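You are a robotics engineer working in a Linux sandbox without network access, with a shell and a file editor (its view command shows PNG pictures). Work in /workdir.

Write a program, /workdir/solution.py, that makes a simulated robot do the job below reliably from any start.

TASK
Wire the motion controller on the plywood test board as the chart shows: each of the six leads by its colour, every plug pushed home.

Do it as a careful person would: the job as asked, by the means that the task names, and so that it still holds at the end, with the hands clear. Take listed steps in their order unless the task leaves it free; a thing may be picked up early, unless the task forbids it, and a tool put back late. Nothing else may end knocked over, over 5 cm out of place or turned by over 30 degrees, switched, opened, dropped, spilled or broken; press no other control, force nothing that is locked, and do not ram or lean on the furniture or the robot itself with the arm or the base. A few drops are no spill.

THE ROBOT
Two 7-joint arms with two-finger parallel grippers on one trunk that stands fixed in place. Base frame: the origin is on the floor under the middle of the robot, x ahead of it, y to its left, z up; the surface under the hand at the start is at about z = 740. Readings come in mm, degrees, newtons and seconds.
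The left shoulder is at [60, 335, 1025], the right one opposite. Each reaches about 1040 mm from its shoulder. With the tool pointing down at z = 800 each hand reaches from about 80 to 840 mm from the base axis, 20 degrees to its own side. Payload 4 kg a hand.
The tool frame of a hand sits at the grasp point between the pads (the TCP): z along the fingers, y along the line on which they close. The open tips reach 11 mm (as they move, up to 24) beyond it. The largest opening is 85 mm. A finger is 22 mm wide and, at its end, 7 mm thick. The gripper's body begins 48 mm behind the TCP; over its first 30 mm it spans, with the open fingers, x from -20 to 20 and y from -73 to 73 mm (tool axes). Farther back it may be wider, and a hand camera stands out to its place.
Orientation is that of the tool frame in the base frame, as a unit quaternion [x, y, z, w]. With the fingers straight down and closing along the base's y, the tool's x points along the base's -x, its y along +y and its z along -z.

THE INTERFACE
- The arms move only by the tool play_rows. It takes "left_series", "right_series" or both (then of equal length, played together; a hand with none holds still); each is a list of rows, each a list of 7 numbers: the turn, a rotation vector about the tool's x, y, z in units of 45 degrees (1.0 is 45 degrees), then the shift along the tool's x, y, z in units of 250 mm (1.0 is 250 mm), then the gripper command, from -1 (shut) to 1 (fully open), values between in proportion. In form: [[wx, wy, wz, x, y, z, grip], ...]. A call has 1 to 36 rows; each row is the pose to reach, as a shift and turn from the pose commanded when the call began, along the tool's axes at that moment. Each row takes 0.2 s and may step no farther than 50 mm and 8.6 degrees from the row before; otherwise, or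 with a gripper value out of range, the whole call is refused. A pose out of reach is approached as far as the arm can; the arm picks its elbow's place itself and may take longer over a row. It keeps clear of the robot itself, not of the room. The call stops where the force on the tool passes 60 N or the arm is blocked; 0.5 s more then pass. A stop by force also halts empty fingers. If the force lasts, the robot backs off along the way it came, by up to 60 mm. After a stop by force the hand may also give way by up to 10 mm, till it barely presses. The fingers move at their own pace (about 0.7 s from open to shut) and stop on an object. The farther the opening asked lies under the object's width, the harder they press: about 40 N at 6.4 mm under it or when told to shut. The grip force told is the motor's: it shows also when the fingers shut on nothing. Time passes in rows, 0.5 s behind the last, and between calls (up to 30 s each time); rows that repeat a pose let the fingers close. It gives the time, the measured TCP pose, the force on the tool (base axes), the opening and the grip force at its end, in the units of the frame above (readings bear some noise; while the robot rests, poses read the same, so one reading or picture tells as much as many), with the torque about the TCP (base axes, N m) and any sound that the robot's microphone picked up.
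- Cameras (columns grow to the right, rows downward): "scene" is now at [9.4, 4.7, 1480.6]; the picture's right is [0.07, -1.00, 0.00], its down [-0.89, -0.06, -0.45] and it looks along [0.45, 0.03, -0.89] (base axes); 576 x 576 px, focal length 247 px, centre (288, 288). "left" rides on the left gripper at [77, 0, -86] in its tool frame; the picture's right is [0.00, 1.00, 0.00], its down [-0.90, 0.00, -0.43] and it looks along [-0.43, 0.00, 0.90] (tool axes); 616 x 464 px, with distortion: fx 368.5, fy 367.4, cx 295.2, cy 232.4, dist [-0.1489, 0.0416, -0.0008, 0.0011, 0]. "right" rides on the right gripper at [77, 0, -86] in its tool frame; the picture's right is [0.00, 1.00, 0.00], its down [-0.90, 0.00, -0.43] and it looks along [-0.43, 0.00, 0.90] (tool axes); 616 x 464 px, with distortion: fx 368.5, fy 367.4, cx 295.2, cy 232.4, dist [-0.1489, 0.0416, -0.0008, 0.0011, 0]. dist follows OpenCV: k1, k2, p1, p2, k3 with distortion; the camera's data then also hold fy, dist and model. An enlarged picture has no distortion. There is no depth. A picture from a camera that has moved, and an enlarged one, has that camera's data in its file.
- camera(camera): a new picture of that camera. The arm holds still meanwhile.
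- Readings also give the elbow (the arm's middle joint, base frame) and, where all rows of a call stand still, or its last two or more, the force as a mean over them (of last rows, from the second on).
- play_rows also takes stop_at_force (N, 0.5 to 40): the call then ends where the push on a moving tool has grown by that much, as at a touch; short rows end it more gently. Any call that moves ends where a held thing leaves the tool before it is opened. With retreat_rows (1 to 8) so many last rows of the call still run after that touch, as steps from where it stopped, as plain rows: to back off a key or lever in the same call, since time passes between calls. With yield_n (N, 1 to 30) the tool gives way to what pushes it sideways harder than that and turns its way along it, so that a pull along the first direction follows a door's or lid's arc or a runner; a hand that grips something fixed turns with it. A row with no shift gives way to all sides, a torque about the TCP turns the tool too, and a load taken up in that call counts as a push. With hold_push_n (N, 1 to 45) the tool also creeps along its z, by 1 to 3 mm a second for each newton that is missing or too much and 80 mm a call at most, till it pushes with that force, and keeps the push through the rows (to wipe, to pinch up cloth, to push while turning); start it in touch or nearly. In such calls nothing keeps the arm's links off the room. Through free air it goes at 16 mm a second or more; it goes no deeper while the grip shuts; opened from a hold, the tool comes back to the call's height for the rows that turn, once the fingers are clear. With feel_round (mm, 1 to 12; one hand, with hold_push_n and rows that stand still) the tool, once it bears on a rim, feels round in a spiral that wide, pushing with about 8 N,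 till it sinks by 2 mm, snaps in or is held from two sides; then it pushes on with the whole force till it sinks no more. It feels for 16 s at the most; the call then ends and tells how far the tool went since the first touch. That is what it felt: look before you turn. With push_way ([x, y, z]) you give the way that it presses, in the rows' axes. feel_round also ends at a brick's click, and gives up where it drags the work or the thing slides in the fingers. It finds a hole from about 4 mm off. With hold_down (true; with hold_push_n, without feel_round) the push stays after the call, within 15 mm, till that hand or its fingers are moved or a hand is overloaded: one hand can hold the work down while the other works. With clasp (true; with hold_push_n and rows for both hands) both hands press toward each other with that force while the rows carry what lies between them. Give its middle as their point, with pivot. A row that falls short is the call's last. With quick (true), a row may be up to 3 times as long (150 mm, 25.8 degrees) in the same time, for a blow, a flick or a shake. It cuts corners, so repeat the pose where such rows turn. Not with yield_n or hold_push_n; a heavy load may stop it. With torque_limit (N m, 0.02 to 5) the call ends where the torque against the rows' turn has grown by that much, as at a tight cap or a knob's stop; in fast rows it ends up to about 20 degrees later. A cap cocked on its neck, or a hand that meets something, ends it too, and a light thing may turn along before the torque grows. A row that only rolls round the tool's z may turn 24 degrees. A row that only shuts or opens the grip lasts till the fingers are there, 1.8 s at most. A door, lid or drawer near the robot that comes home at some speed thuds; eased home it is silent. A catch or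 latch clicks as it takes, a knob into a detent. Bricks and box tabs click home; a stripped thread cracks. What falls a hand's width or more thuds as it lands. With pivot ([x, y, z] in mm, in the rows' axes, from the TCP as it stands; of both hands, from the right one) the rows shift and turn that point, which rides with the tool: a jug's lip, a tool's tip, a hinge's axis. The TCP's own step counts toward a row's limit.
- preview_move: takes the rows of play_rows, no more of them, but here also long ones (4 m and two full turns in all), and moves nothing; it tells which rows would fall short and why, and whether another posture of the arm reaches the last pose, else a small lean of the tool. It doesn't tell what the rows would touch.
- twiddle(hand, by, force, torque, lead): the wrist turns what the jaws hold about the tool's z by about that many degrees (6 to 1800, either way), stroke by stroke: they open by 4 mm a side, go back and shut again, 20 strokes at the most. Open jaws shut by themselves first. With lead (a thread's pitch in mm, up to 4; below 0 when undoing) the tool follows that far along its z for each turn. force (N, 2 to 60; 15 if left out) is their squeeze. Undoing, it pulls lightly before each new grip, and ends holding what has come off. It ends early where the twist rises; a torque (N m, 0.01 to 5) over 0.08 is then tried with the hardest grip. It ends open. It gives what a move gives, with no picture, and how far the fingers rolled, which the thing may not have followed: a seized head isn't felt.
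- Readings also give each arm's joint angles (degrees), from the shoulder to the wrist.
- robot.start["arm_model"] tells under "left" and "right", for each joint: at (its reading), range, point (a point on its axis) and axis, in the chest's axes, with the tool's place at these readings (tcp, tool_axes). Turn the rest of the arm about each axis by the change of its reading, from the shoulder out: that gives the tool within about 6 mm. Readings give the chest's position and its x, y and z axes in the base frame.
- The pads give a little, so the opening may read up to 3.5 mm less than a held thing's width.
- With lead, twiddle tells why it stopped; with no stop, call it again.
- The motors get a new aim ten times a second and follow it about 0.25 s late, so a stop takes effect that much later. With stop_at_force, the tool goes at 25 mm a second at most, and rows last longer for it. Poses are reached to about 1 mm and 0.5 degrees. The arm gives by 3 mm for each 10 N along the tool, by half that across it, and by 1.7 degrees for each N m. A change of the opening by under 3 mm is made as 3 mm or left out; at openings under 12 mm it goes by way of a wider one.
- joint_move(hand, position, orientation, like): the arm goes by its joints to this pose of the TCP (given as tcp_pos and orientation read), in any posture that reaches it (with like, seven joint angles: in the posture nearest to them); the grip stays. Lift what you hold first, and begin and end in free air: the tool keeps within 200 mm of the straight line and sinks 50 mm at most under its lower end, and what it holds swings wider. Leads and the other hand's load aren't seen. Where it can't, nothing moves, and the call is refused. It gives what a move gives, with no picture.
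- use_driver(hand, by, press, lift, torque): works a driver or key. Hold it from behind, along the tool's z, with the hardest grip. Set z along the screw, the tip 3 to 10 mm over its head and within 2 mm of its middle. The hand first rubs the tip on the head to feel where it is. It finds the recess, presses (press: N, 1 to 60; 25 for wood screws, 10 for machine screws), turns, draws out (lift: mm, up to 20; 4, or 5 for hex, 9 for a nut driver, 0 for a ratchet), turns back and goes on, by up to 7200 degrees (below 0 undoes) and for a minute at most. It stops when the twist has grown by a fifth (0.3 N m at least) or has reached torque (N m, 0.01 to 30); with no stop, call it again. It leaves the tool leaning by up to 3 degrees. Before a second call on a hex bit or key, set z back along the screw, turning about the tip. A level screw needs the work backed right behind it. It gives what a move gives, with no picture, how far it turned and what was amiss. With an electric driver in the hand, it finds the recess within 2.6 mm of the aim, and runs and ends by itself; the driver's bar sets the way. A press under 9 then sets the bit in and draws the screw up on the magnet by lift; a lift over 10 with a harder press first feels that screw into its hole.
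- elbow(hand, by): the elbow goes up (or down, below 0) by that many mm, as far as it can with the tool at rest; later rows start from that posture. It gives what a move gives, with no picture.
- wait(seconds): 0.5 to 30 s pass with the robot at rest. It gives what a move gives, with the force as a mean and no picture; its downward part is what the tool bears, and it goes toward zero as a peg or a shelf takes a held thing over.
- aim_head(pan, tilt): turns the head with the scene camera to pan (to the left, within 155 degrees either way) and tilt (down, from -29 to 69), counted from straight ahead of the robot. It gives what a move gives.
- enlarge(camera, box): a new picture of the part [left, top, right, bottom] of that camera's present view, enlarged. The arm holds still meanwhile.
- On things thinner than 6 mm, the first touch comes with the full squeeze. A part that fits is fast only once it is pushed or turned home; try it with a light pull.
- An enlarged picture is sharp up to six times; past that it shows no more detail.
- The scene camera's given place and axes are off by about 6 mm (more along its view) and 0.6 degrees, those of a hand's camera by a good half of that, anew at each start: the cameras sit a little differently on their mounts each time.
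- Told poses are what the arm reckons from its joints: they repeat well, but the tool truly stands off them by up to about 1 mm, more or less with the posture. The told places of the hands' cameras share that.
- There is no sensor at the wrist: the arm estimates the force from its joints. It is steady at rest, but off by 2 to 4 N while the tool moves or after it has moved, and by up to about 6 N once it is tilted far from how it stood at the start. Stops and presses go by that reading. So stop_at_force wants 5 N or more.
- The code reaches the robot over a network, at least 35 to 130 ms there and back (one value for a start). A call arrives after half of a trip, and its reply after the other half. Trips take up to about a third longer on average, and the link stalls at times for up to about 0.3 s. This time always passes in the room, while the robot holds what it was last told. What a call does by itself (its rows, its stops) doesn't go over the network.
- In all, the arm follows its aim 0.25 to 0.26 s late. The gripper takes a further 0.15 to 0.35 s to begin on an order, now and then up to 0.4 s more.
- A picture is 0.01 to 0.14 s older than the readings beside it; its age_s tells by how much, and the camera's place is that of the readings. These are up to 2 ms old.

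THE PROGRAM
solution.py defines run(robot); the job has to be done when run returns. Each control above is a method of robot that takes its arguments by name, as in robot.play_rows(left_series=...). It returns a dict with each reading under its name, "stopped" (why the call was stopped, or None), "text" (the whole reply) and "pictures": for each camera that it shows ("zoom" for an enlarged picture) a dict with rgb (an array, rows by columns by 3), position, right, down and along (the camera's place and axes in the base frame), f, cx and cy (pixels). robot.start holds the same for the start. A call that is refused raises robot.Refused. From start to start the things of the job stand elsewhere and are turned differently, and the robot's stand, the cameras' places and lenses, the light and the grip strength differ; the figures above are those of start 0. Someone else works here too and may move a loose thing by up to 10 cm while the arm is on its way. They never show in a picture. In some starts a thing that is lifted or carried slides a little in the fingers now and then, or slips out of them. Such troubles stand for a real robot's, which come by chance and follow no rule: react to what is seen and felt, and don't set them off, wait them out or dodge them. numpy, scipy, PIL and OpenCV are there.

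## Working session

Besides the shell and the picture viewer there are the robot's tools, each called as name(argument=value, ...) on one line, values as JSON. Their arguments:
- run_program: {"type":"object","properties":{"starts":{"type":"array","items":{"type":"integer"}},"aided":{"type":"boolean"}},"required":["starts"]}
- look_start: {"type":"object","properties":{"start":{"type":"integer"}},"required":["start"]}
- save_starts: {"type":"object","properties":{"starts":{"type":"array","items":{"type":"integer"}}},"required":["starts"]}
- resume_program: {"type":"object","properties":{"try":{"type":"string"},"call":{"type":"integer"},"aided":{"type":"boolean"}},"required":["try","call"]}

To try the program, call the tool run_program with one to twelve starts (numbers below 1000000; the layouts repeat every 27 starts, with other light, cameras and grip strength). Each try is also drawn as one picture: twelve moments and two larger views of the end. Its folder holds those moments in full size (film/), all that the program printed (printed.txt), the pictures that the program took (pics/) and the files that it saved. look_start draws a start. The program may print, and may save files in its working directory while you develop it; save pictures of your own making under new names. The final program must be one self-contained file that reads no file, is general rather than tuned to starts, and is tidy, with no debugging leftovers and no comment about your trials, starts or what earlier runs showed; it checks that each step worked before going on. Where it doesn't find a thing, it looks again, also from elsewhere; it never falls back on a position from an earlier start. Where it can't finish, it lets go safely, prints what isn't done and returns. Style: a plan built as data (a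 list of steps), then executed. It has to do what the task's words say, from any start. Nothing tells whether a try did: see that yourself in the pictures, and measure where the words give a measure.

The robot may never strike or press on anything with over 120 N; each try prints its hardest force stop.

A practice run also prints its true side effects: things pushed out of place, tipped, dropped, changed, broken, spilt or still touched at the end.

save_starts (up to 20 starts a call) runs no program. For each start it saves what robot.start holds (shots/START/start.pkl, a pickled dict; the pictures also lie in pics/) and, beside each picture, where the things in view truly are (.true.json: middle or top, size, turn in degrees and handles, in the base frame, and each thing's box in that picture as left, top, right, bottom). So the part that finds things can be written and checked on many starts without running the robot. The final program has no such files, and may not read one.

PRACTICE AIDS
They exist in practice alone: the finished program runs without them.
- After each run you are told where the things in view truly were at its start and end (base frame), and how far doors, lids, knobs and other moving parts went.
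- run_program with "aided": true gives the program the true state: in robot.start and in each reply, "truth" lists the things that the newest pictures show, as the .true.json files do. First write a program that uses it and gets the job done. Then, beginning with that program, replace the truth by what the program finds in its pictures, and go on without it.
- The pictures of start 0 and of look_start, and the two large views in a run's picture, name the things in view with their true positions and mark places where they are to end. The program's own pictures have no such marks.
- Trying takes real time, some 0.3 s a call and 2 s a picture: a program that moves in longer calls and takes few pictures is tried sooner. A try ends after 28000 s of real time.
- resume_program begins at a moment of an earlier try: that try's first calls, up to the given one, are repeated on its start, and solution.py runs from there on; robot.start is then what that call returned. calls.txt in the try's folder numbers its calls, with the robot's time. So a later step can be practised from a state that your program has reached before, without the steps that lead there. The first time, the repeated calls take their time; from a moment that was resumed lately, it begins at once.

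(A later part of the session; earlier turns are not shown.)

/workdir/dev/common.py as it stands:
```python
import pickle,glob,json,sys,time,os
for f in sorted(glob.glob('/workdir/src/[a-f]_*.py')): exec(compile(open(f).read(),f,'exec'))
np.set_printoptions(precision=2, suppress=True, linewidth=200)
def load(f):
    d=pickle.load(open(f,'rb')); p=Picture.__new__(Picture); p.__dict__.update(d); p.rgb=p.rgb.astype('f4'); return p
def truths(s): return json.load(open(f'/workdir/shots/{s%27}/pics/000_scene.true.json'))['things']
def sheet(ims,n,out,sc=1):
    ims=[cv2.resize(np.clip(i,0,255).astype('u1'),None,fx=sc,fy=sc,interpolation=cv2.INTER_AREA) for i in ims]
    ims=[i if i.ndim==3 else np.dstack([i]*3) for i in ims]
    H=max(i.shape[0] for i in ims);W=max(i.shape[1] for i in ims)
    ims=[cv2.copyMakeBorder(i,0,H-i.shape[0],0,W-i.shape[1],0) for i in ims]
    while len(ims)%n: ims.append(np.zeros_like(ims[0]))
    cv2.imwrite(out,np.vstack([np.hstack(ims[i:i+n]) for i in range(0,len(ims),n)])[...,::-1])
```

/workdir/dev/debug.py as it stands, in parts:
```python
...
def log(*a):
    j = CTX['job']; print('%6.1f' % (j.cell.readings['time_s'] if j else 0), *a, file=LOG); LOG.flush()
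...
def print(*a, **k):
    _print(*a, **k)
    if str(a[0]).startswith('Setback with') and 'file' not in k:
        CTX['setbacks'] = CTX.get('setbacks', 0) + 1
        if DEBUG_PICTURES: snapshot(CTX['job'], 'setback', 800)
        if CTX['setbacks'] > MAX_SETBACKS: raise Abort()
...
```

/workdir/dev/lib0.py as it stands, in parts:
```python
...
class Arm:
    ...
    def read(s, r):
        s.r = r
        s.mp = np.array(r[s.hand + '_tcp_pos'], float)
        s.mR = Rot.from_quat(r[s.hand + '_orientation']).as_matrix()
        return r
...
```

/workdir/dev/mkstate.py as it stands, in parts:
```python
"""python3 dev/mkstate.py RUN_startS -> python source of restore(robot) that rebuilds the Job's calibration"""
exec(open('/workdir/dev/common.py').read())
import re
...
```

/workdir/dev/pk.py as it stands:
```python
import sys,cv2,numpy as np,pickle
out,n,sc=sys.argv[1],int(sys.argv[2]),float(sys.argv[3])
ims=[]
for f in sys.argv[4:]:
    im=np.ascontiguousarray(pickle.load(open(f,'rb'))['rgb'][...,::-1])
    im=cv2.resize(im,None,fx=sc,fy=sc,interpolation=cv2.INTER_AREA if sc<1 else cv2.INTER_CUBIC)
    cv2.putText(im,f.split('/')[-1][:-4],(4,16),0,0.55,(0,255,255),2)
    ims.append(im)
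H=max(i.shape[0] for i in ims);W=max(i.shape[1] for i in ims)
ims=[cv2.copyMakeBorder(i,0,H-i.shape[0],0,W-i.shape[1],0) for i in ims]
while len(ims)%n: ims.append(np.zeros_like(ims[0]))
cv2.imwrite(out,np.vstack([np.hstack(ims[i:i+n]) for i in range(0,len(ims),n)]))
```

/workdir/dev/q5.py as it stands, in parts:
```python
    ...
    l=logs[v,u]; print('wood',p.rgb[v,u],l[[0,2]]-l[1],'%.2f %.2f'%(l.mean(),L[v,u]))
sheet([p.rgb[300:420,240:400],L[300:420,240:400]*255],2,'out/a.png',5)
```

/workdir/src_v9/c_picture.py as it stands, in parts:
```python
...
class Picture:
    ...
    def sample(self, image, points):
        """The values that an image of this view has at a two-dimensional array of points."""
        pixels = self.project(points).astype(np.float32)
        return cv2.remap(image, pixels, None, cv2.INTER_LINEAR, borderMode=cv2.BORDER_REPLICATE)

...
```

```bash
cd /workdir; d=runs/035_start161; n=$(grep -n "SETBACK" $d/log.txt | head -1 | cut -d: -f1); sed -n "14,$((n+1))p" $d/log.txt | grep "feel_down\|spot_plugs\|SETB" | cut -c1-200 | tail -22; f=$(sed -n "14,${n}p" $d/log.txt | grep -o "spot_plugs pic[0-9]*" | grep -o "[0-9]*" | tail -4 | xargs printf "$d/p%03d* "); python3 dev/pk.py /tmp/a.png 4 0.65 $f
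```

```text
  79.8     spot_plugs pic16 -> [[0.7699813 <[764.9 131.4 747.3] z[ 6. 57.  0.] x[-57.   6.   0.]>] [0.6986066 <[760.6  -3.9 747.3] z[ -6. -57.   0.] x[57. -6.  0.]>]]
  86.0     spot_plugs pic17 -> [[0.7835679 <[760.4  62.4 747.3] z[ 6. 57.  0.] x[-57.   6.   0.]>]]
  86.0 > feel_down left Grasp(0.76 [757.1  50.8 746.8] 0.0 0.0 22)
  94.2   < feel_down 11.13 | l [753 51 776] w0.0 F[0 1 2] q[20 70 -11 36 15 65 -112] | r [480 -290 1060] w85.1 F[-1 -1 0] q[11 16 8 86 -2 79 87]
 100.3     spot_plugs pic18 -> [[0.7458456 <[764.9 125.4 747.3] z[ 6. 57.  0.] x[-57.   6.   0.]>] [0.67836213 <[760.6  -3.9 747.3] z[ -6. -57.   0.] x[57. -6.  0.]>]]
 102.7     spot_plugs pic19 -> [[0.7841502 <[766.4 194.4 747.3] z[ 6. 57.  0.] x[-57.   6.   0.]>] [0.76957875 <[764.9  42.6 747.3] z[  6. -57.   0.] x[57.  6. -0.]>]]
 109.0     spot_plugs pic20 -> [[0.7962124 <[761.9 122.4 747.3] z[ 6. 57.  0.] x[-57.   6.   0.]>] [0.7089105 <[761.9  93.9 747.3] z[ 6. 57.  0.] x[-57.   6.   0.]>]]
 115.0     spot_plugs pic21 -> [[0.7051088 <[764.9 159.9 747.3] z[ 6. 57.  0.] x[-57.   6.   0.]>] [0.6836762 <[760.6  15.6 747.3] z[ -6. -57.   0.] x[57. -6.  0.]>]]
 115.0 > feel_down left Grasp(0.71 [759.5 144.2 746.8] 0.0 0.0 22)
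 120.1   < feel_down 12.56 | l [757 142 778] w0.0 F[1 1 0] q[13 67 -10 43 13 63 -111] | r [480 -290 1060] w85.1 F[-2 0 0] q[11 16 8 86 -2 79 87]
 127.0     spot_plugs pic22 -> [[0.6747541 <[764.9  83.1 747.3] z[  6. -57.   0.] x[57.  6. -0.]>] [0.61740255 <[766.4 153.6 747.3] z[  6. -57.   0.] x[57.  6. -0.]>]]
 133.2     spot_plugs pic23 -> [[0.6842206 <[761.9  84.6 747.3] z[  6. -57.   0.] x[57.  6. -0.]>] [0.6797056 <[764.9 219.9 747.3] z[ 6. 57.  0.] x[-57.   6.   0.]>]]
 139.2     spot_plugs pic24 -> [[0.6718236 <[763.6 143.1 747.3] z[ -6. -57.   0.] x[57. -6.  0.]>] [0.6049579 <[769.4 284.4 747.3] z[ 6. 57.  0.] x[-57.   6.   0.]>]]
 142.3     spot_plugs pic25 -> [[0.66183054 <[770.9 314.4 747.3] z[ 6. 57.  0.] x[-57.   6.   0.]>]]
 142.3 > feel_down left Grasp(0.76 [766.1 300.2 746.8] 0.0 0.0 22)
 146.0   < feel_down 16.66 | l [762 300 782] w0.0 F[0 2 -1] q[-1 63 -9 52 10 58 -95] | r [480 -290 1060] w85.1 F[-1 -1 0] q[11 16 8 86 -2 79 87]
 153.1     spot_plugs pic26 -> [[0.6045439 <[764.  309.  747.3] z[-57.   0.   0.] x[ -0. -57.   0.]>]]
 161.8     spot_plugs pic27 -> [[0.7483253 <[772.6 156.6 747.3] z[ -6. -57.   0.] x[57. -6.  0.]>] [0.6010415 <[779.9 317.4 747.3] z[ 6. 57.  0.] x[-57.   6.   0.]>]]
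 170.5     spot_plugs pic28 -> [[0.6145297 <[782.9 315.9 747.3] z[ 6. 57.  0.] x[-57.   6.   0.]>]]
 170.5 > feel_down left Grasp(0.71 [778.8 301.5 746.8] 0.0 0.0 22)
 174.8   < feel_down 17.16 | l [776 302 782] w0.0 F[0 -1 -2] q[-1 66 -10 46 11 61 -95] | r [480 -290 1060] w85.1 F[-2 0 0] q[11 16 8 86 -2 79 87]
 179.7   SETBACK in pick_up the fingers do not get round the white lead | l [757 303 805] w0.0 F[0 1 -2] q[-1 60 -9 53 10 58 -95] | r [480 -290 1060] w85.1 F[-2 0 0] q[11 16 8 86 -2 79 87]
```

View /tmp/a.png

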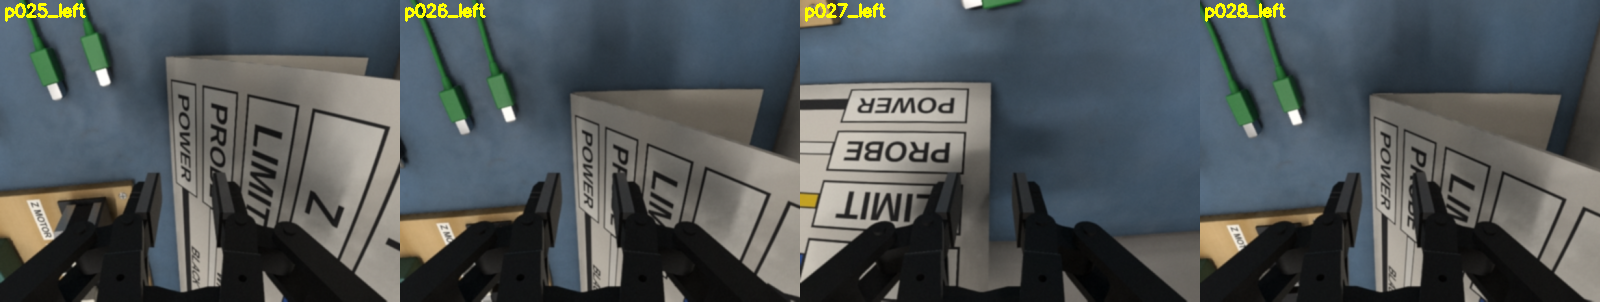

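```bash
cd /workdir; python3 - <<'E'
import json,glob,re,numpy as np
np.set_printoptions(precision=0,suppress=True,linewidth=200)
Bs={}
for d in glob.glob('runs/0[1-3]*_start*'):
    try: m=re.search(r'fit_board.*?<\[(.*?)\]',open(d+'/log.txt').read())
    except: continue
    if m: Bs[int(d.split('start')[1])%27]=np.array(m[1].split(),float)
import pickle
for s in sorted(Bs):
    T=[]
    for d in glob.glob('runs/0[1-3]*_start*'):
        if int(d.split('start')[1])%27==s:
            for f in sorted(glob.glob(d+'/p00*_scene.pkl'))[:2]:
                T+=pickle.load(open(f,'rb'))['truth']
            if any('chart' in t['name'] for t in T): break
    c=[t for t in T if 'chart' in t['name']]; P=np.array([t['centre'] for t in T if 'plug' in t['name']])-Bs[s] if T else None
    if c:
        far=P[P[:,0].argsort()[-2:],:2]
        print(s,Bs[s][:2],np.array(c[0]['centre'])-Bs[s],c[0].get('size'),c[0].get('yaw'),'farthest plugs',*far)
E
```

```text
(no output)
```

```bash
cd /workdir; python3 - <<'E'
exec(open('/workdir/dev/common.py').read())
import re
np.set_printoptions(precision=0,suppress=True,linewidth=200)
done={}
for d in sorted(glob.glob('runs/0[1-3]*_start*'))[::-1]:
    s=int(d.split('start')[1])%27
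    if s in done or not os.path.exists(d+'/log.txt'): continue
    m=re.search(r'fit_board.*?<\[(.*?)\]',open(d+'/log.txt').read()); f=glob.glob(d+'/p001_scene.pkl')
    if not (m and f): continue
    B=np.array(m[1].split(),float); p=load(f[0])
    x,y=np.meshgrid(np.arange(300,100,-2.),np.arange(450,-450,-2.),indexing='ij')
    im=p.sample(p.rgb,np.dstack([x+B[0],y+B[1],np.full_like(x,740)])); im=np.clip(im*150/im.mean(),0,255).astype('u1').copy()
    cv2.rectangle(im,(int((450-320)/2),0),(int((450+230)/2),int((300-175)/2)),(255,0,0),1); cv2.putText(im,str(s),(2,14),0,0.5,(255,255,0),2); done[s]=im
    P=np.array([t['centre'] for t in truths(s) if 'plug' in t['name']])-B; far=P[P[:,0]>140][:,:2]
    if len(far): print(s,B[:2],*far)
sheet([done[s] for s in sorted(done)],4,'out/a.png',0.9)
E
```

```text
22 [610. 124.] [155. 266.] [ 142. -236.] [ 156. -254.]
26 [561.  25.] [150. 294.]
18 [612.  75.] [153. 220.] [ 153. -263.]
6 [561.  24.] [155. 292.] [ 146. -276.] [ 186. -274.]
0 [561.  26.] [ 170. -256.]
1 [610.  26.] [170. 270.] [ 172. -293.]
19 [560. -27.] [173. 280.] [ 153. -279.]
17 [609.  25.] [150. 286.] [ 141. -294.]
14 [561.  24.] [158. 266.] [197. 258.] [ 148. -290.] [ 184. -272.]
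23 [560. 122.] [171. 224.] [211. 223.] [ 147. -234.] [ 186. -242.]
20 [563.  22.] [161. 271.] [183. 292.] [ 163. -277.]
2 [560. 122.] [150. 236.] [ 154. -271.] [ 192. -261.]
13 [610. 124.] [192. 202.] [232. 204.] [ 160. -262.]
7 [561.  25.] [154. 276.] [ 209. -197.] [ 247. -185.]
5 [562.  76.] [215. 204.] [252. 218.] [ 151. -237.]
4 [561. 125.] [154. 259.] [ 158. -278.]
21 [559.  73.] [144. 230.] [183. 240.] [ 160. -237.]
16 [610. 126.] [168. 263.] [ 170. -256.]
9 [561. 124.] [156. 276.] [174. 283.]
10 [562. 124.] [ 214. -203.] [ 254. -201.]
25 [610.  24.] [154. 258.] [ 145. -252.] [ 184. -240.]
24 [562.  25.] [159. 264.] [ 149. -223.]
15 [612. 124.] [152. 224.] [ 143. -274.]
11 [562. 124.] [154. 226.] [ 161. -266.]
8 [560.  75.] [165. 267.] [ 160. -225.]
3 [558. -26.] [176. 264.] [ 159. -265.]
12 [610. 126.] [165. 267.] [ 162. -230.] [ 202. -236.]
```

View /workdir/out/a.png

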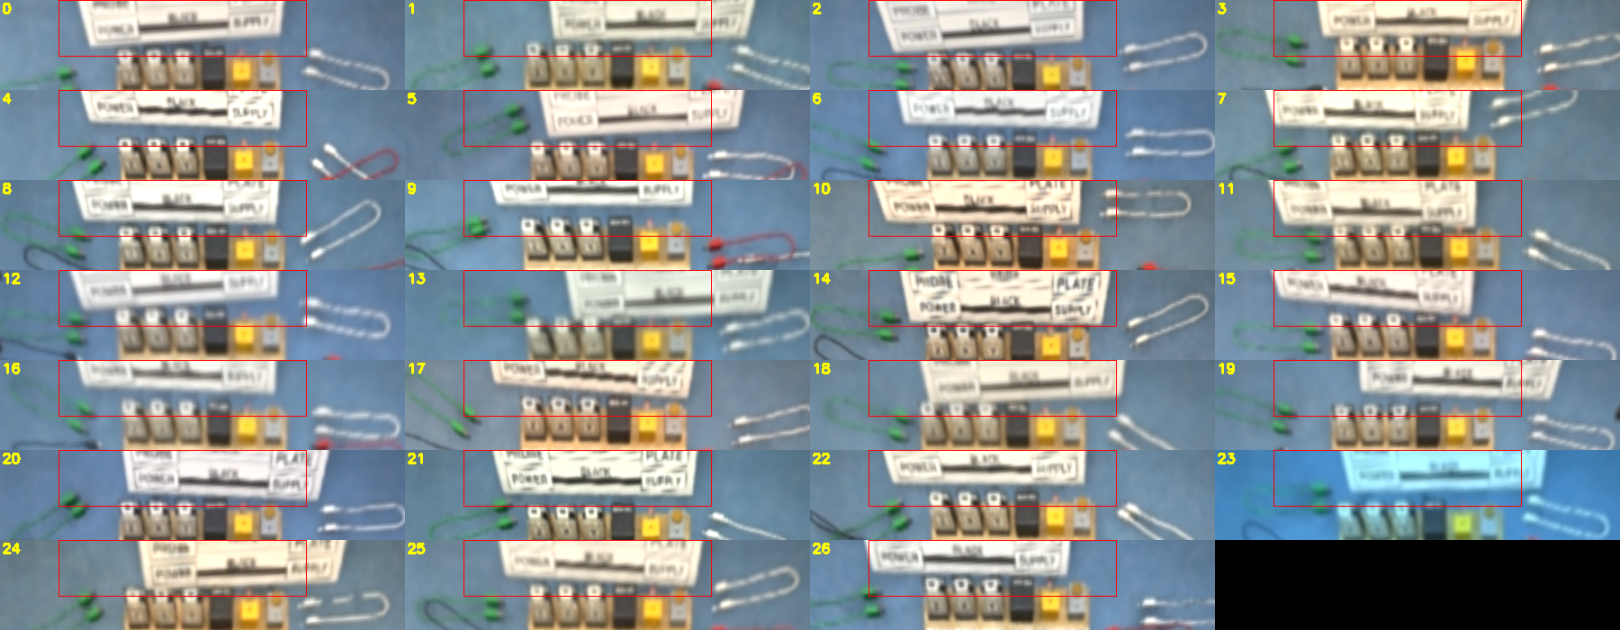

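```bash
cd /workdir && cp -r src src_v10 && wc -l src/* && cat dev/build.sh && cat src/c_picture*
```

```text
   73 src/a_base.py
  291 src/b_motion.py
  171 src/c_picture.py
  275 src/d_things.py
  785 src/e_job.py
 1595 total
#!/bin/bash
cd /workdir; cat src/[a-f]_*.py "$@" > solution.py; python3 -c "import ast;ast.parse(open('solution.py').read())" && wc -l solution.py
# ---------------------------------------------------------------- pictures

# Tints are log(R/G) and log(B/G) less those of the table, which cancels shadows and colour casts.
TINTS = {'table': (0.0, 0.0), 'neutral': (0.21, -0.21), 'plywood': (0.33, -0.5), 'teal': (-0.18, -0.24),
         'red': (1.3, -0.35), 'green': (-0.42, -0.66), 'blue': (-0.28, 0.4), 'yellow': (0.41, -1.2)}
GLARING_YELLOW = (0.2, -0.72)         # strong light pales it


class Picture:
    """A camera's picture together with the camera's place."""

    def __init__(self, data, shift=np.zeros(3), table_colour=None):
        self.rgb = cv2.GaussianBlur(np.asarray(data['rgb'], np.float32), (0, 0), 0.8)
        self.size = self.rgb.shape[1::-1]
        self.place = np.array(data['position'], float) + shift
        self.axes = np.column_stack([data['right'], data['down'], data['along']]).astype(float)
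        self.focal = np.array([data['f'], data.get('fy', data['f'])], float)
        self.centre = np.array([data['cx'], data['cy']], float)
        self.lens = np.array(data.get('dist', np.zeros(5)), float)
        self.table_colour = table_colour

    def scale(self, points):
        """Pixels per mm at the depth of the points."""
        return self.focal[0] / np.maximum((points - self.place) @ self.axes[:, 2], 1.0)

    def project(self, points):
        seen = (points - self.place) @ self.axes
        flat = seen[..., :2] / np.maximum(seen[..., 2:], 1.0)
        r2 = np.minimum((flat ** 2).sum(-1, keepdims=True), 2.0)
        return flat * (1 + self.lens[0] * r2 + self.lens[1] * r2 ** 2) * self.focal + self.centre

    def shows(self, points, margin=3):
        pixels = self.project(points)
        return np.all((pixels > margin) & (pixels < np.array(self.size) - 1 - margin), axis=-1)

    def sample(self, image, points):
        """The values that an image of this view has at a two-dimensional array of points."""
        pixels = self.project(points).astype(np.float32)
        return cv2.remap(image, pixels, None, cv2.INTER_LINEAR, borderMode=cv2.BORDER_REPLICATE)

    def colour_at(self, points):
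        """The typical log colour at the points, taken from the bluer half of them."""
        colours = np.log(self.sample(self.rgb, points)[self.shows(points)] + 3)
        blueness = colours[:, 2] - colours[:, 0]
        return np.median(colours[blueness >= np.percentile(blueness, 30)], axis=0)

    def differs_from(self, other):
        """Whether something has moved between two pictures of the same view."""
        change = cv2.GaussianBlur(self.rgb - other.rgb * (self.rgb.mean() / other.rgb.mean()), (0, 0), 1.5)
        return np.count_nonzero(np.abs(change).max(2) > 12) > 150

    def darkness(self):
        return -np.log(self.rgb.mean(2) + 5) / 0.6

    def likeness(self, colour):
        """For each pixel, from 0 to 1, how surely it has the named colour."""
        logs = np.log(cv2.GaussianBlur(self.rgb, (0, 0), 0.8) + 3) - self.table_colour
        tint, bright = logs[..., [0, 2]] - logs[..., [1]], logs.mean(2)

        def likelier(own, other):
            step = np.subtract(own, other)
            return ((tint - other) @ step / (step @ step) - 0.3) / 0.4

        name = 'neutral' if colour in ('white', 'black') else colour
        tests = {other: likelier(TINTS[name], TINTS[other]) for other in TINTS if other != name}
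        if name != colour:                    # told apart by the brightness of the table round about
            table = self.likeness('table') * np.clip((bright + 0.9) / 0.3, 0, 1)
            bright = bright - cv2.blur(bright * table, (61, 61)) / (cv2.blur(table, (61, 61)) + 0.01)
            tests['opposite'] = 1 + (bright if colour == 'white' else -bright) / 0.3
        if colour == 'white':                 # both mirror the table with their flanks
            tests['table'] += 0.2
        elif colour == 'black':
            tests['table'] = np.maximum(tests['table'], (-bright - 0.4) / 0.3)
            tests.update({other: likelier(np.divide(TINTS[name], 2), TINTS[other]) for other in ('teal', 'blue')})
        like = np.min(list(tests.values()), axis=0)
        if colour == 'yellow':
            like = np.maximum(like, np.min([bright / 0.12, *(likelier(GLARING_YELLOW, TINTS[other]) for other in tests)], axis=0))
        return np.clip(like, 0, 1).astype(np.float32)


# A shape is known by its outline in a view: points on it, their outward directions and their tangents.
Outline = namedtuple('Outline', 'points outward along')
Pose = namedtuple('Pose', 'place axes')


def joined(outlines):
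    return Outline(*map(np.vstack, zip(*outlines)))


def rigid(own):
    """The outline, for any view and pose, of a shape whose edges are fixed in it."""
    return lambda picture, pose: Outline(pose.place + own.points @ pose.axes.T, own.outward @ pose.axes.T,
                                         own.along @ pose.axes.T)


def straight_edge(start, end, outward, spacing=1.5):
    count = max(1, round(np.linalg.norm(end - start) / spacing))
    points = start + (end - start) * ((np.arange(count) + 0.5) / count)[:, None]
    return Outline(points, np.tile(unit(outward), (count, 1)), np.tile(unit(end - start), (count, 1)))


def grid(*spans):
    """All combinations of offsets, each given as (reach, step)."""
    steps = [np.arange(-round(reach / step), round(reach / step) + 1) * step for reach, step in spans]
    return np.stack(np.meshgrid(*steps, indexing='ij'), -1).reshape(-1, len(spans))


def contrast(picture, like, outline, shifts, inside=1.5, outside=1.5):
    """For each shift of an outline, how much more `like` there is just inside it than just outside."""
    scores = []
    for some in np.array_split(shifts, 1 + len(shifts) // 4000):
        points = outline.points + some[:, None]
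        step = (picture.sample(like, points - inside * outline.outward)
                - picture.sample(like, points + outside * outline.outward))
        scores.append(np.clip(step, -1, 1).mean(1))
    return np.concatenate(scores)


def shift_to_edges(picture, outline):
    """The shift across a view that lays an outline best on edges of any colour."""
    shifts, logs = grid((10, 0.5), (10, 0.5)) @ picture.axes[:, :2].T, np.log(picture.rgb + 5)
    inner, outer = (picture.sample(logs, outline.points + shifts[:, None] + gap * outline.outward) for gap in (-0.5, 0.5))
    return shifts[np.minimum(np.linalg.norm(inner - outer, axis=2), 0.25).mean(1).argmax()]


def find_edges(picture, like, outline, reach):
    """Where the picture's edge lies outward of each outline point, and how clear that edge is."""
    pixel = 1 / np.median(picture.scale(outline.points))
    step = pixel / 2
    gate = round(max(0.3, 1.5 * pixel) / step)
    offsets = np.arange(-round(reach / step) - gate - 2, round(reach / step) + gate + 3) * step
    points = outline.points[:, None] + offsets[:, None] * outline.outward[:, None]
    colours, likes = picture.sample(picture.rgb, points), picture.sample(like, points)
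    slope = np.linalg.norm(np.gradient(colours, axis=1), axis=2)[:, gate:-gate]
    clear = np.clip(likes[:, :-2 * gate] - likes[:, 2 * gate:], 0, 1)
    rows, best = np.arange(len(slope)), 1 + (np.sqrt(slope) * clear)[:, 1:-1].argmax(1)
    for _ in range(2):
        best = np.clip(best - 1 + np.argmax([slope[rows, best + k] for k in (-1, 0, 1)], axis=0), 1, slope.shape[1] - 2)
    before, top, after = (slope[rows, best + k] for k in (-1, 0, 1))
    between = np.clip((after - before) / np.maximum(2 * (2 * top - before - after), 1e-6), -0.5, 0.5)
    return offsets[gate + best] + between * step, clear[rows, best] * picture.shows(outline.points), pixel


def fit_outline(views, outline_of, pose, leeway, reaches=(2.5, 1.5, 0.8, 0.5)):
    """Move a pose till the shape's outline lies on the edges of the views.

    `leeway` is how far the pose may be off along and about its own axes.
    Returns the pose and the share of the outline that has found an edge.
    """
    first, stiffness = pose, np.diag(1 / np.r_[leeway[:3], np.radians(leeway[3:])] ** 2)
    for reach in reaches:
        rows, gaps, clear, noise = [], [], [], []
        for picture, like in views:
            outline = outline_of(picture, pose)
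            offset, clarity, pixel = find_edges(picture, like, outline, reach)
            normal = np.cross(outline.points - picture.place, outline.along)
            normal /= np.linalg.norm(normal, axis=1, keepdims=True)
            rows.append(np.hstack([normal @ first.axes, np.cross(outline.points - pose.place, normal) @ first.axes]))
            gaps.append(offset * (normal * outline.outward).sum(1))
            clear.append(np.clip((clarity - 0.15) / 0.35, 0, 1))
            noise.append(np.full(len(offset), max(0.1, 0.7 * pixel)))
        rows, gaps, clear, noise = np.vstack(rows), *map(np.concatenate, (gaps, clear, noise))
        moved = np.r_[(pose.place - first.place) @ first.axes, np.radians(turn_vector(first.axes.T @ pose.axes))]
        change = np.zeros(6)
        for tolerance in (reach, reach / 2, reach / 4, reach / 6, reach / 8):
            weight = clear / (1 + ((gaps - rows @ change) / np.maximum(noise, tolerance)) ** 2) ** 2 / (2 * noise) ** 2
            change = np.linalg.solve((rows.T * weight) @ rows + stiffness, (rows.T * weight) @ gaps - stiffness @ moved)
        pose = Pose(pose.place + first.axes @ change[:3], turn(first.axes @ np.degrees(change[3:])) @ pose.axes)
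    return pose, float(np.mean((clear > 0.3) & (np.abs(gaps - rows @ change) < 2.5 * noise)))
```

```bash
cd /workdir && cat src/d_things*
```

```text
# ---------------------------------------------------------------- the things and how they are found

# A plug's pose lies in the front face of its body: x across its width, y across its height, z along its nose.
# Its body is a box with rounded bevels: on the long edges, and how far in and how far back at the ends.
PlugKind = namedtuple('PlugKind', 'width height length bevels rounding nose hole')
BLOCK = PlugKind(width=14.0, height=15.0, length=26.5, bevels=(0.75, 1.7, 0.8), rounding=0.6, nose=13.0, hole=(9.1, 13.1))
JACK = PlugKind(width=12.0, height=13.0, length=25.3, bevels=(2.0, 1.0, 2.15), rounding=1.3, nose=14.0, hole=(4.5,))
BARREL = JACK._replace(nose=10.0, hole=(6.6,))
BODY_LENGTH, SLEEVE_LENGTH = 26.0, 9.0

# The board's pose lies in the middle of the controller's row of sockets.
SOCKETS = {'X': (0, 105, 0), 'Y': (0, 63, 0), 'Z': (0, 21, 0),
           'LIMIT': (0, -21, 0), 'PROBE': (0, -63, 0), 'POWER': (0, -105, 0),
           'Z MOTOR': (110, 146, 30), 'X MOTOR': (110, 88, 30), 'Y MOTOR': (110, 30, 30),
           'SUPPLY': (104, -32, 6), 'SENSOR': (108, -92, -2), 'PLATE': (104, -148, -8)}
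BOARD_HEIGHT = 42.0         # of the controller's top over the table
BOARD_MIDDLE, BOARD_HALF_SIZE = np.array([60, 0]), np.array([105, 178])

# The chart, in the order in which the left hand always leans over sockets that are still empty.
Lead = namedtuple('Lead', 'colour kind controller device')
CHART = [Lead('white', JACK, 'PROBE', 'PLATE'),
         Lead('yellow', JACK, 'LIMIT', 'SENSOR'),
         Lead('black', BARREL, 'POWER', 'SUPPLY'),
         Lead('green', BLOCK, 'Y', 'Y MOTOR'),
         Lead('red', BLOCK, 'X', 'X MOTOR'),
         Lead('blue', BLOCK, 'Z', 'Z MOTOR')]

FINGER_TIP, FINGER_HALF_WIDTH = 23.6, 11.0


def plug_outline(kind):
    """The outline of a plug's body and of the sleeve behind it."""
    (edge, inset, back), signs = kind.bevels, grid(*[(1, 1)] * 3)
    signs, half = signs[np.all(signs != 0, axis=1)], np.array([kind.width, kind.height, kind.length]) / 2 - kind.rounding
    cuts = [edge, 0, back], [0, edge, back], [edge + 0.6 * inset, inset, 0], [inset, edge + 0.6 * inset, 0]
    core = np.vstack([signs * (half - cut) for cut in cuts]) - [0, 0, BODY_LENGTH / 2]

    def outline(picture, pose):
        corners = pose.place + core @ pose.axes.T
        middle, nose = corners.mean(0), pose.axes[:, 2]
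        ring = cv2.convexHull(picture.project(corners).astype(np.float32), returnPoints=False)[:, 0]
        edges = []
        for start, end in zip(corners[ring], corners[np.roll(ring, -1)]):
            outward = unit(np.cross(start - picture.place, end - start))
            outward *= np.sign(outward @ (start - middle))
            edges.append(straight_edge(start + kind.rounding * outward, end + kind.rounding * outward, outward))
        body = joined(edges)
        side = unit(np.cross(middle - picture.place, nose))
        backward = np.cross(unit(middle - picture.place), side)
        bare = (np.abs((body.points - middle) @ side) > 4.8) | (body.outward @ backward < 0.3)
        end = pose.place - nose * (BODY_LENGTH + SLEEVE_LENGTH)
        sleeve = [straight_edge(end + s * 2.75, end + s * 3.3 + nose * 4.5, s) for s in (side, -side)]
        return joined([Outline(*(part[bare] for part in body)), *sleeve])
    return outline


def socket_outline(sockets):
    """The outline of the holes of sockets, each given as its place in the pose's axes and its size."""
    parts = []
    for place, hole in sockets:
        if len(hole) == 2:
            for out, along in ((AHEAD, LEFT), (-AHEAD, LEFT), (LEFT, AHEAD), (-LEFT, AHEAD)):
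                middle, half = place + out * np.r_[hole, 0] / 2, along * (np.r_[hole, 0] / 2 - 0.6)
                parts.append(straight_edge(middle - half, middle + half, out))
        else:
            out = turn(np.arange(0, 360, 15)[:, None] * UP) @ AHEAD
            parts.append(Outline(place + out * hole[0] / 2, out, np.cross(UP, out)))
    return rigid(joined(parts))


def finger_outline(opening):
    """The outline of the fingertips as their own hand's camera sees them."""
    x, tip, parts = FINGER_HALF_WIDTH, FINGER_TIP, []
    for s in (-1, 1):
        inner = s * opening / 2
        for start, end, out in (((x - 0.6, inner + s, tip - 2.2), (x - 0.6, inner + 7 * s, tip - 2.2), (0.87, 0, 0.5)),
                                ((x - 5, inner, tip), (5 - x, inner, tip), (0, -s, 0)),
                                ((-x, inner, tip - 5), (-x, inner, tip - 25), (0, -s, 0))):
            parts.append(straight_edge(np.array(start), np.array(end), out, 0.5 if out[0] else 1.0))
    return rigid(joined(parts))


def fit_fingers(picture, tool, opening):
    """The pose at which a hand's camera sees its own fingertips, and how well they fit."""
    like, outline = picture.darkness() + 0.8 * picture.likeness('neutral'), finger_outline(opening)
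    shifts = grid((10, 1), (9, 0.75), (16, 1.5)) @ tool.axes.T
    best = shifts[contrast(picture, like, outline(picture, tool), shifts, 0.8, 0.8).argmax()]
    return fit_outline([(picture, like)], outline, Pose(tool.place + best, tool.axes), [20] * 3 + [0.01] * 3,
                       (1.2, 1.0, 0.8, 0.5))


def spot_board(picture, table_z):
    """The board's rough pose from the teal controller with plywood around it, and how sure that is."""
    x, y = np.meshgrid(np.arange(300, 900, 2.0), np.arange(-400, 500, 2.0), indexing='ij')
    points = np.dstack([x, y, np.full_like(x, table_z + BOARD_HEIGHT)])
    teal, wood = np.zeros((2, 81, 181), np.float32)
    teal[25:56, 30:151] = 1
    wood[57:66, 15:166] = wood[20:56, 12:26] = wood[20:56, 155:169] = 1
    score = sum(cv2.filter2D(picture.sample(picture.likeness(colour), points), -1, mask / mask.sum())
                for colour, mask in (('teal', teal), ('plywood', wood))) / 2
    return Pose(points.reshape(-1, 3)[score.argmax()], np.eye(3)), float(score.max())


def fit_board(pictures, board):
    """The board's pose from the holes of all its sockets, and how well they fit."""
    outline = socket_outline([(np.array(SOCKETS[name], float), lead.kind.hole)
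                              for lead in CHART for name in (lead.controller, lead.device)])
    views = [(picture, picture.darkness()) for picture in pictures]
    for span, yaws in (((30, 2.0), (0,)), ((4, 1.0), np.arange(-3, 3.1, 0.75))):
        shifts, trials = grid(span, span, (6, 3)), []
        for yaw in yaws:
            axes = turn(UP * yaw) @ board.axes
            few = Outline(*(part[::3] for part in outline(None, Pose(board.place, axes))))
            score = sum(contrast(picture, like, few, shifts, 2.0, span[1]) for picture, like in views)
            trials.append((score.max(), Pose(board.place + shifts[score.argmax()], axes)))
        board = max(trials, key=lambda trial: trial[0])[1]
    return fit_outline(views, outline, board, [10, 10, 10, 0.01, 0.01, 3], (2.0, 1.5, 1.0, 1.0))


def fit_socket(pictures, socket, hole):
    """A socket's pose from close pictures, near where it is expected, and how well it fits."""
    outline, trials = socket_outline([(np.zeros(3), hole)]), []
    shifts = grid((9, 0.4), (9, 0.4), (4 * (len(pictures) > 1), 1))
    for sign in (1, -1):                      # a hole is dark unless it mirrors a lamp
        views = [(picture, sign * picture.darkness()) for picture in pictures]
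        score = sum(contrast(picture, cv2.GaussianBlur(like, (0, 0), 0.2 * picture.scale(socket.place)),
                             outline(picture, socket), shifts, 0.8, 0.35) for picture, like in views)
        trials.append((score.max() * (1 if sign > 0 else 0.6), views, shifts[score.argmax()]))
    _, views, shift = max(trials, key=lambda trial: trial[0])
    leeway = [5, 5, 3 if len(pictures) > 1 else 0.01, 0.01, 0.01, 0.5]
    return fit_outline(views, outline, Pose(socket.place + shift, socket.axes), leeway, (0.8, 0.5, 0.4))


def is_empty(picture, socket, lead):
    """Whether a picture shows a socket's open hole within its metal rim."""
    seen, support = fit_socket([picture], socket, lead.kind.hole)
    rim = socket_outline([(np.zeros(3), lead.kind.hole)])(picture, seen)
    hole, metal = picture.sample(picture.darkness(), rim.points + np.multiply.outer([-1.0, 0.35], rim.outward))
    return support > 0.7 and np.percentile(np.abs(hole - metal), 25) > 0.8 and np.linalg.norm(seen.place - socket.place) < 4


def lying(centre, yaw):
    """The pose of a plug that lies with its body's centre at a place."""
    nose = turn(UP * yaw) @ AHEAD
    return Pose(centre + nose * BODY_LENGTH / 2, np.column_stack([np.cross(UP, nose), UP, nose]))


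def upright(front, side):
    """The pose of a plug with its nose down and its x toward a side."""
    return Pose(front, leaning(side))


def rolled(plug, angle):
    """A plug's pose turned about its nose."""
    return Pose(plug.place, plug.axes @ turn(UP * angle))


def flanks(plug):
    """A plug's pose with each of its flanks in turn as its x."""
    return [rolled(plug, angle) for angle in (0, 90, 180, 270)]


def roll_of(plug, side):
    """By how much a hanging plug's x is turned away from a side."""
    return wrapped(tilt_and_yaw(plug.axes)[1] - bearing(side))


def tilt_of(plug):
    """A hanging plug's tilt about its own axes: sideways, in pitch, and none about its nose."""
    return tilt_and_yaw(plug.axes)[0] @ plug.axes


def followed(plug, limits):
    """A hanging plug's pose with no more tilt than a hand may follow."""
    tilt = tilt_of(plug)
    return Pose(plug.place, plug.axes @ turn(-tilt) @ turn(np.clip(tilt, *limits)))


def misfit(plug, limits):
    """By how much a hanging plug is tilted farther than the hand follows and the grasp makes up for."""
    tilt = tilt_of(plug)
    return np.linalg.norm(tilt - np.clip(tilt, *np.add(limits, [(-8, -12, -1), (8, 8, 1)])))


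def centre_of(plug):
    return plug.place - plug.axes[:, 2] * BODY_LENGTH / 2


def spot_plugs(picture, lead, table_z, allowed):
    """The plugs of a lead that lie on the table where `allowed` holds, with their scores, best first."""
    like, table = picture.likeness(lead.colour), picture.likeness('table')
    x, y = np.meshgrid(np.arange(150, 1100, 1.5), np.arange(-750, 850, 1.5), indexing='ij')
    points = np.dstack([x, y, np.full_like(x, table_z + lead.kind.height / 2)])
    flat = picture.sample(like, points) * picture.shows(points) * allowed(points)
    near = cv2.dilate(flat, np.ones((7, 7)))
    blob = cv2.GaussianBlur(flat, (0, 0), 3) - cv2.blur(flat, (31, 31))
    blob *= cv2.blur(picture.sample(table, points), (31, 31)) > 0.3
    outline, shifts, found = plug_outline(lead.kind), grid((7.5, 1.5), (7.5, 1.5), (0, 1)), []
    probes = np.array([np.outer([22, 28, 34], UP),                # where no cord should be, and where it may leave
                       *(np.outer([7, 13, 19], turn(LEFT * kink) @ -UP) - 35 * UP for kink in (-45, -22, 0, 22, 45))])
    for _ in range(8):
        row, column = np.unravel_index(blob.argmax(), blob.shape)
        if blob[row, column] < 0.25:
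            break
        cv2.circle(blob, (int(column), int(row)), 8, 0, -1)
        trials = []
        for yaw in range(0, 360, 12):
            pose = lying(points[row, column], yaw)
            score = contrast(picture, like, outline(picture, pose), shifts, 2.0, 2.6)
            pose = Pose(pose.place + shifts[score.argmax()], pose.axes)
            cells = np.round((pose.place + probes @ pose.axes.T - points[0, 0])[..., :2] / 1.5)
            ahead, *behind = near[tuple(np.clip(cells, 0, np.array(near.shape) - 1).astype(int).T)].mean(0)
            trials.append((score.max() + 0.15 * (max(behind) - ahead - 1), pose))
        score, pose = max(trials, key=lambda trial: trial[0])
        inside = centre_of(pose) + grid((3, 1.5), (0, 1), (9, 1.5)) @ pose.axes.T
        found.append((score * min(1.0, picture.sample(like, inside[None]).mean() / 0.8), pose))
    kept = []
    for score, pose in sorted(found, key=lambda trial: -trial[0]):
        if score > 0.4 and not any(overlap(other, pose) for _, other in kept):
            kept.append((score, pose))
    kept = [(score + 0.2 * any(side_by_side(pose, other) for _, other in kept), pose) for score, pose in kept]
    return sorted((trial for trial in kept if trial[0] > 0.6), key=lambda trial: -trial[0])[:2]


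def overlap(plug, other):
    """Whether two finds are too close to be two plugs."""
    across, _, along = np.abs((centre_of(other) - centre_of(plug)) @ plug.axes)
    return across < 10.5 and along < 24


def side_by_side(plug, other):
    """Whether two plugs lie so close that the flanks between them do not show."""
    across, _, along = np.abs((centre_of(other) - centre_of(plug)) @ plug.axes)
    return 10 < across < 23 and along < 15 and abs(plug.axes[:, 2] @ other.axes[:, 2]) > 0.8


def turned(plug, vector):
    """A plug's pose turned about its body's centre."""
    axes = turn(vector) @ plug.axes
    return Pose(centre_of(plug) + axes[:, 2] * BODY_LENGTH / 2, axes)


def search_plug(views, outline, plug, turns, shifts, gap):
    """Of all the turns and shifts of a plug, the one that the views bear out best."""
    trials = [turned(plug, vector) for vector in turns]
    scores = np.array([sum(contrast(picture, like, outline(picture, trial), shifts, gap, gap) for picture, like in views)
                       for trial in trials])
    trial, shift = np.unravel_index(scores.argmax(), scores.shape)
    return Pose(trials[trial].place + shifts[shift], trials[trial].axes)


def spot_hanging(views, kind, expected, reach):
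    """The pose of a plug that hangs within reach of an expected one, and how well it fits the views."""
    shifts, votes = grid(*[(reach, 2.5)] * 3), 1.0
    points = (centre_of(expected) + shifts).reshape(round(len(shifts) ** (1 / 3)), -1, 3)
    for picture, like in views:
        narrow, wide = (cv2.GaussianBlur(like, (0, 0), mm * picture.scale(expected.place)) for mm in (3.5, 12))
        votes = np.minimum(votes, (picture.sample(narrow - wide, points) * picture.shows(points)).ravel())
    tilts, fits = [tilt for tilt in grid((75, 15), (75, 15), (0, 1)) if np.linalg.norm(tilt) < 80], []
    while len(fits) < 3 and not any(support > 0.8 for _, support in fits):
        shift = shifts[votes.argmax()]
        votes[np.linalg.norm(shifts - shift, axis=1) < 25] = -1
        plug = search_plug(views, plug_outline(kind), Pose(expected.place + shift, expected.axes), tilts,
                           grid(*[(8, 2)] * 3), 1.5)
        fits.append(fit_plug(views, kind, plug))
    return max(fits, key=lambda fit: fit[1])


def fit_plug(views, kind, plug):
    """A plug's pose near an expected one, at any roll, and how well it fits."""
    outline, fits = plug_outline(kind), []
    for roll in range(-90, 90, 15):
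        trial = search_plug(views, outline, plug, [plug.axes[:, 2] * roll], grid(*[(4, 1)] * 3), 1.0)
        fits.append(fit_outline(views, outline, trial, [9, 9, 9, 15, 15, 15], (3, 3, 2, 1.2, 0.8, 0.5)))
    return max(fits, key=lambda fit: fit[1])
```

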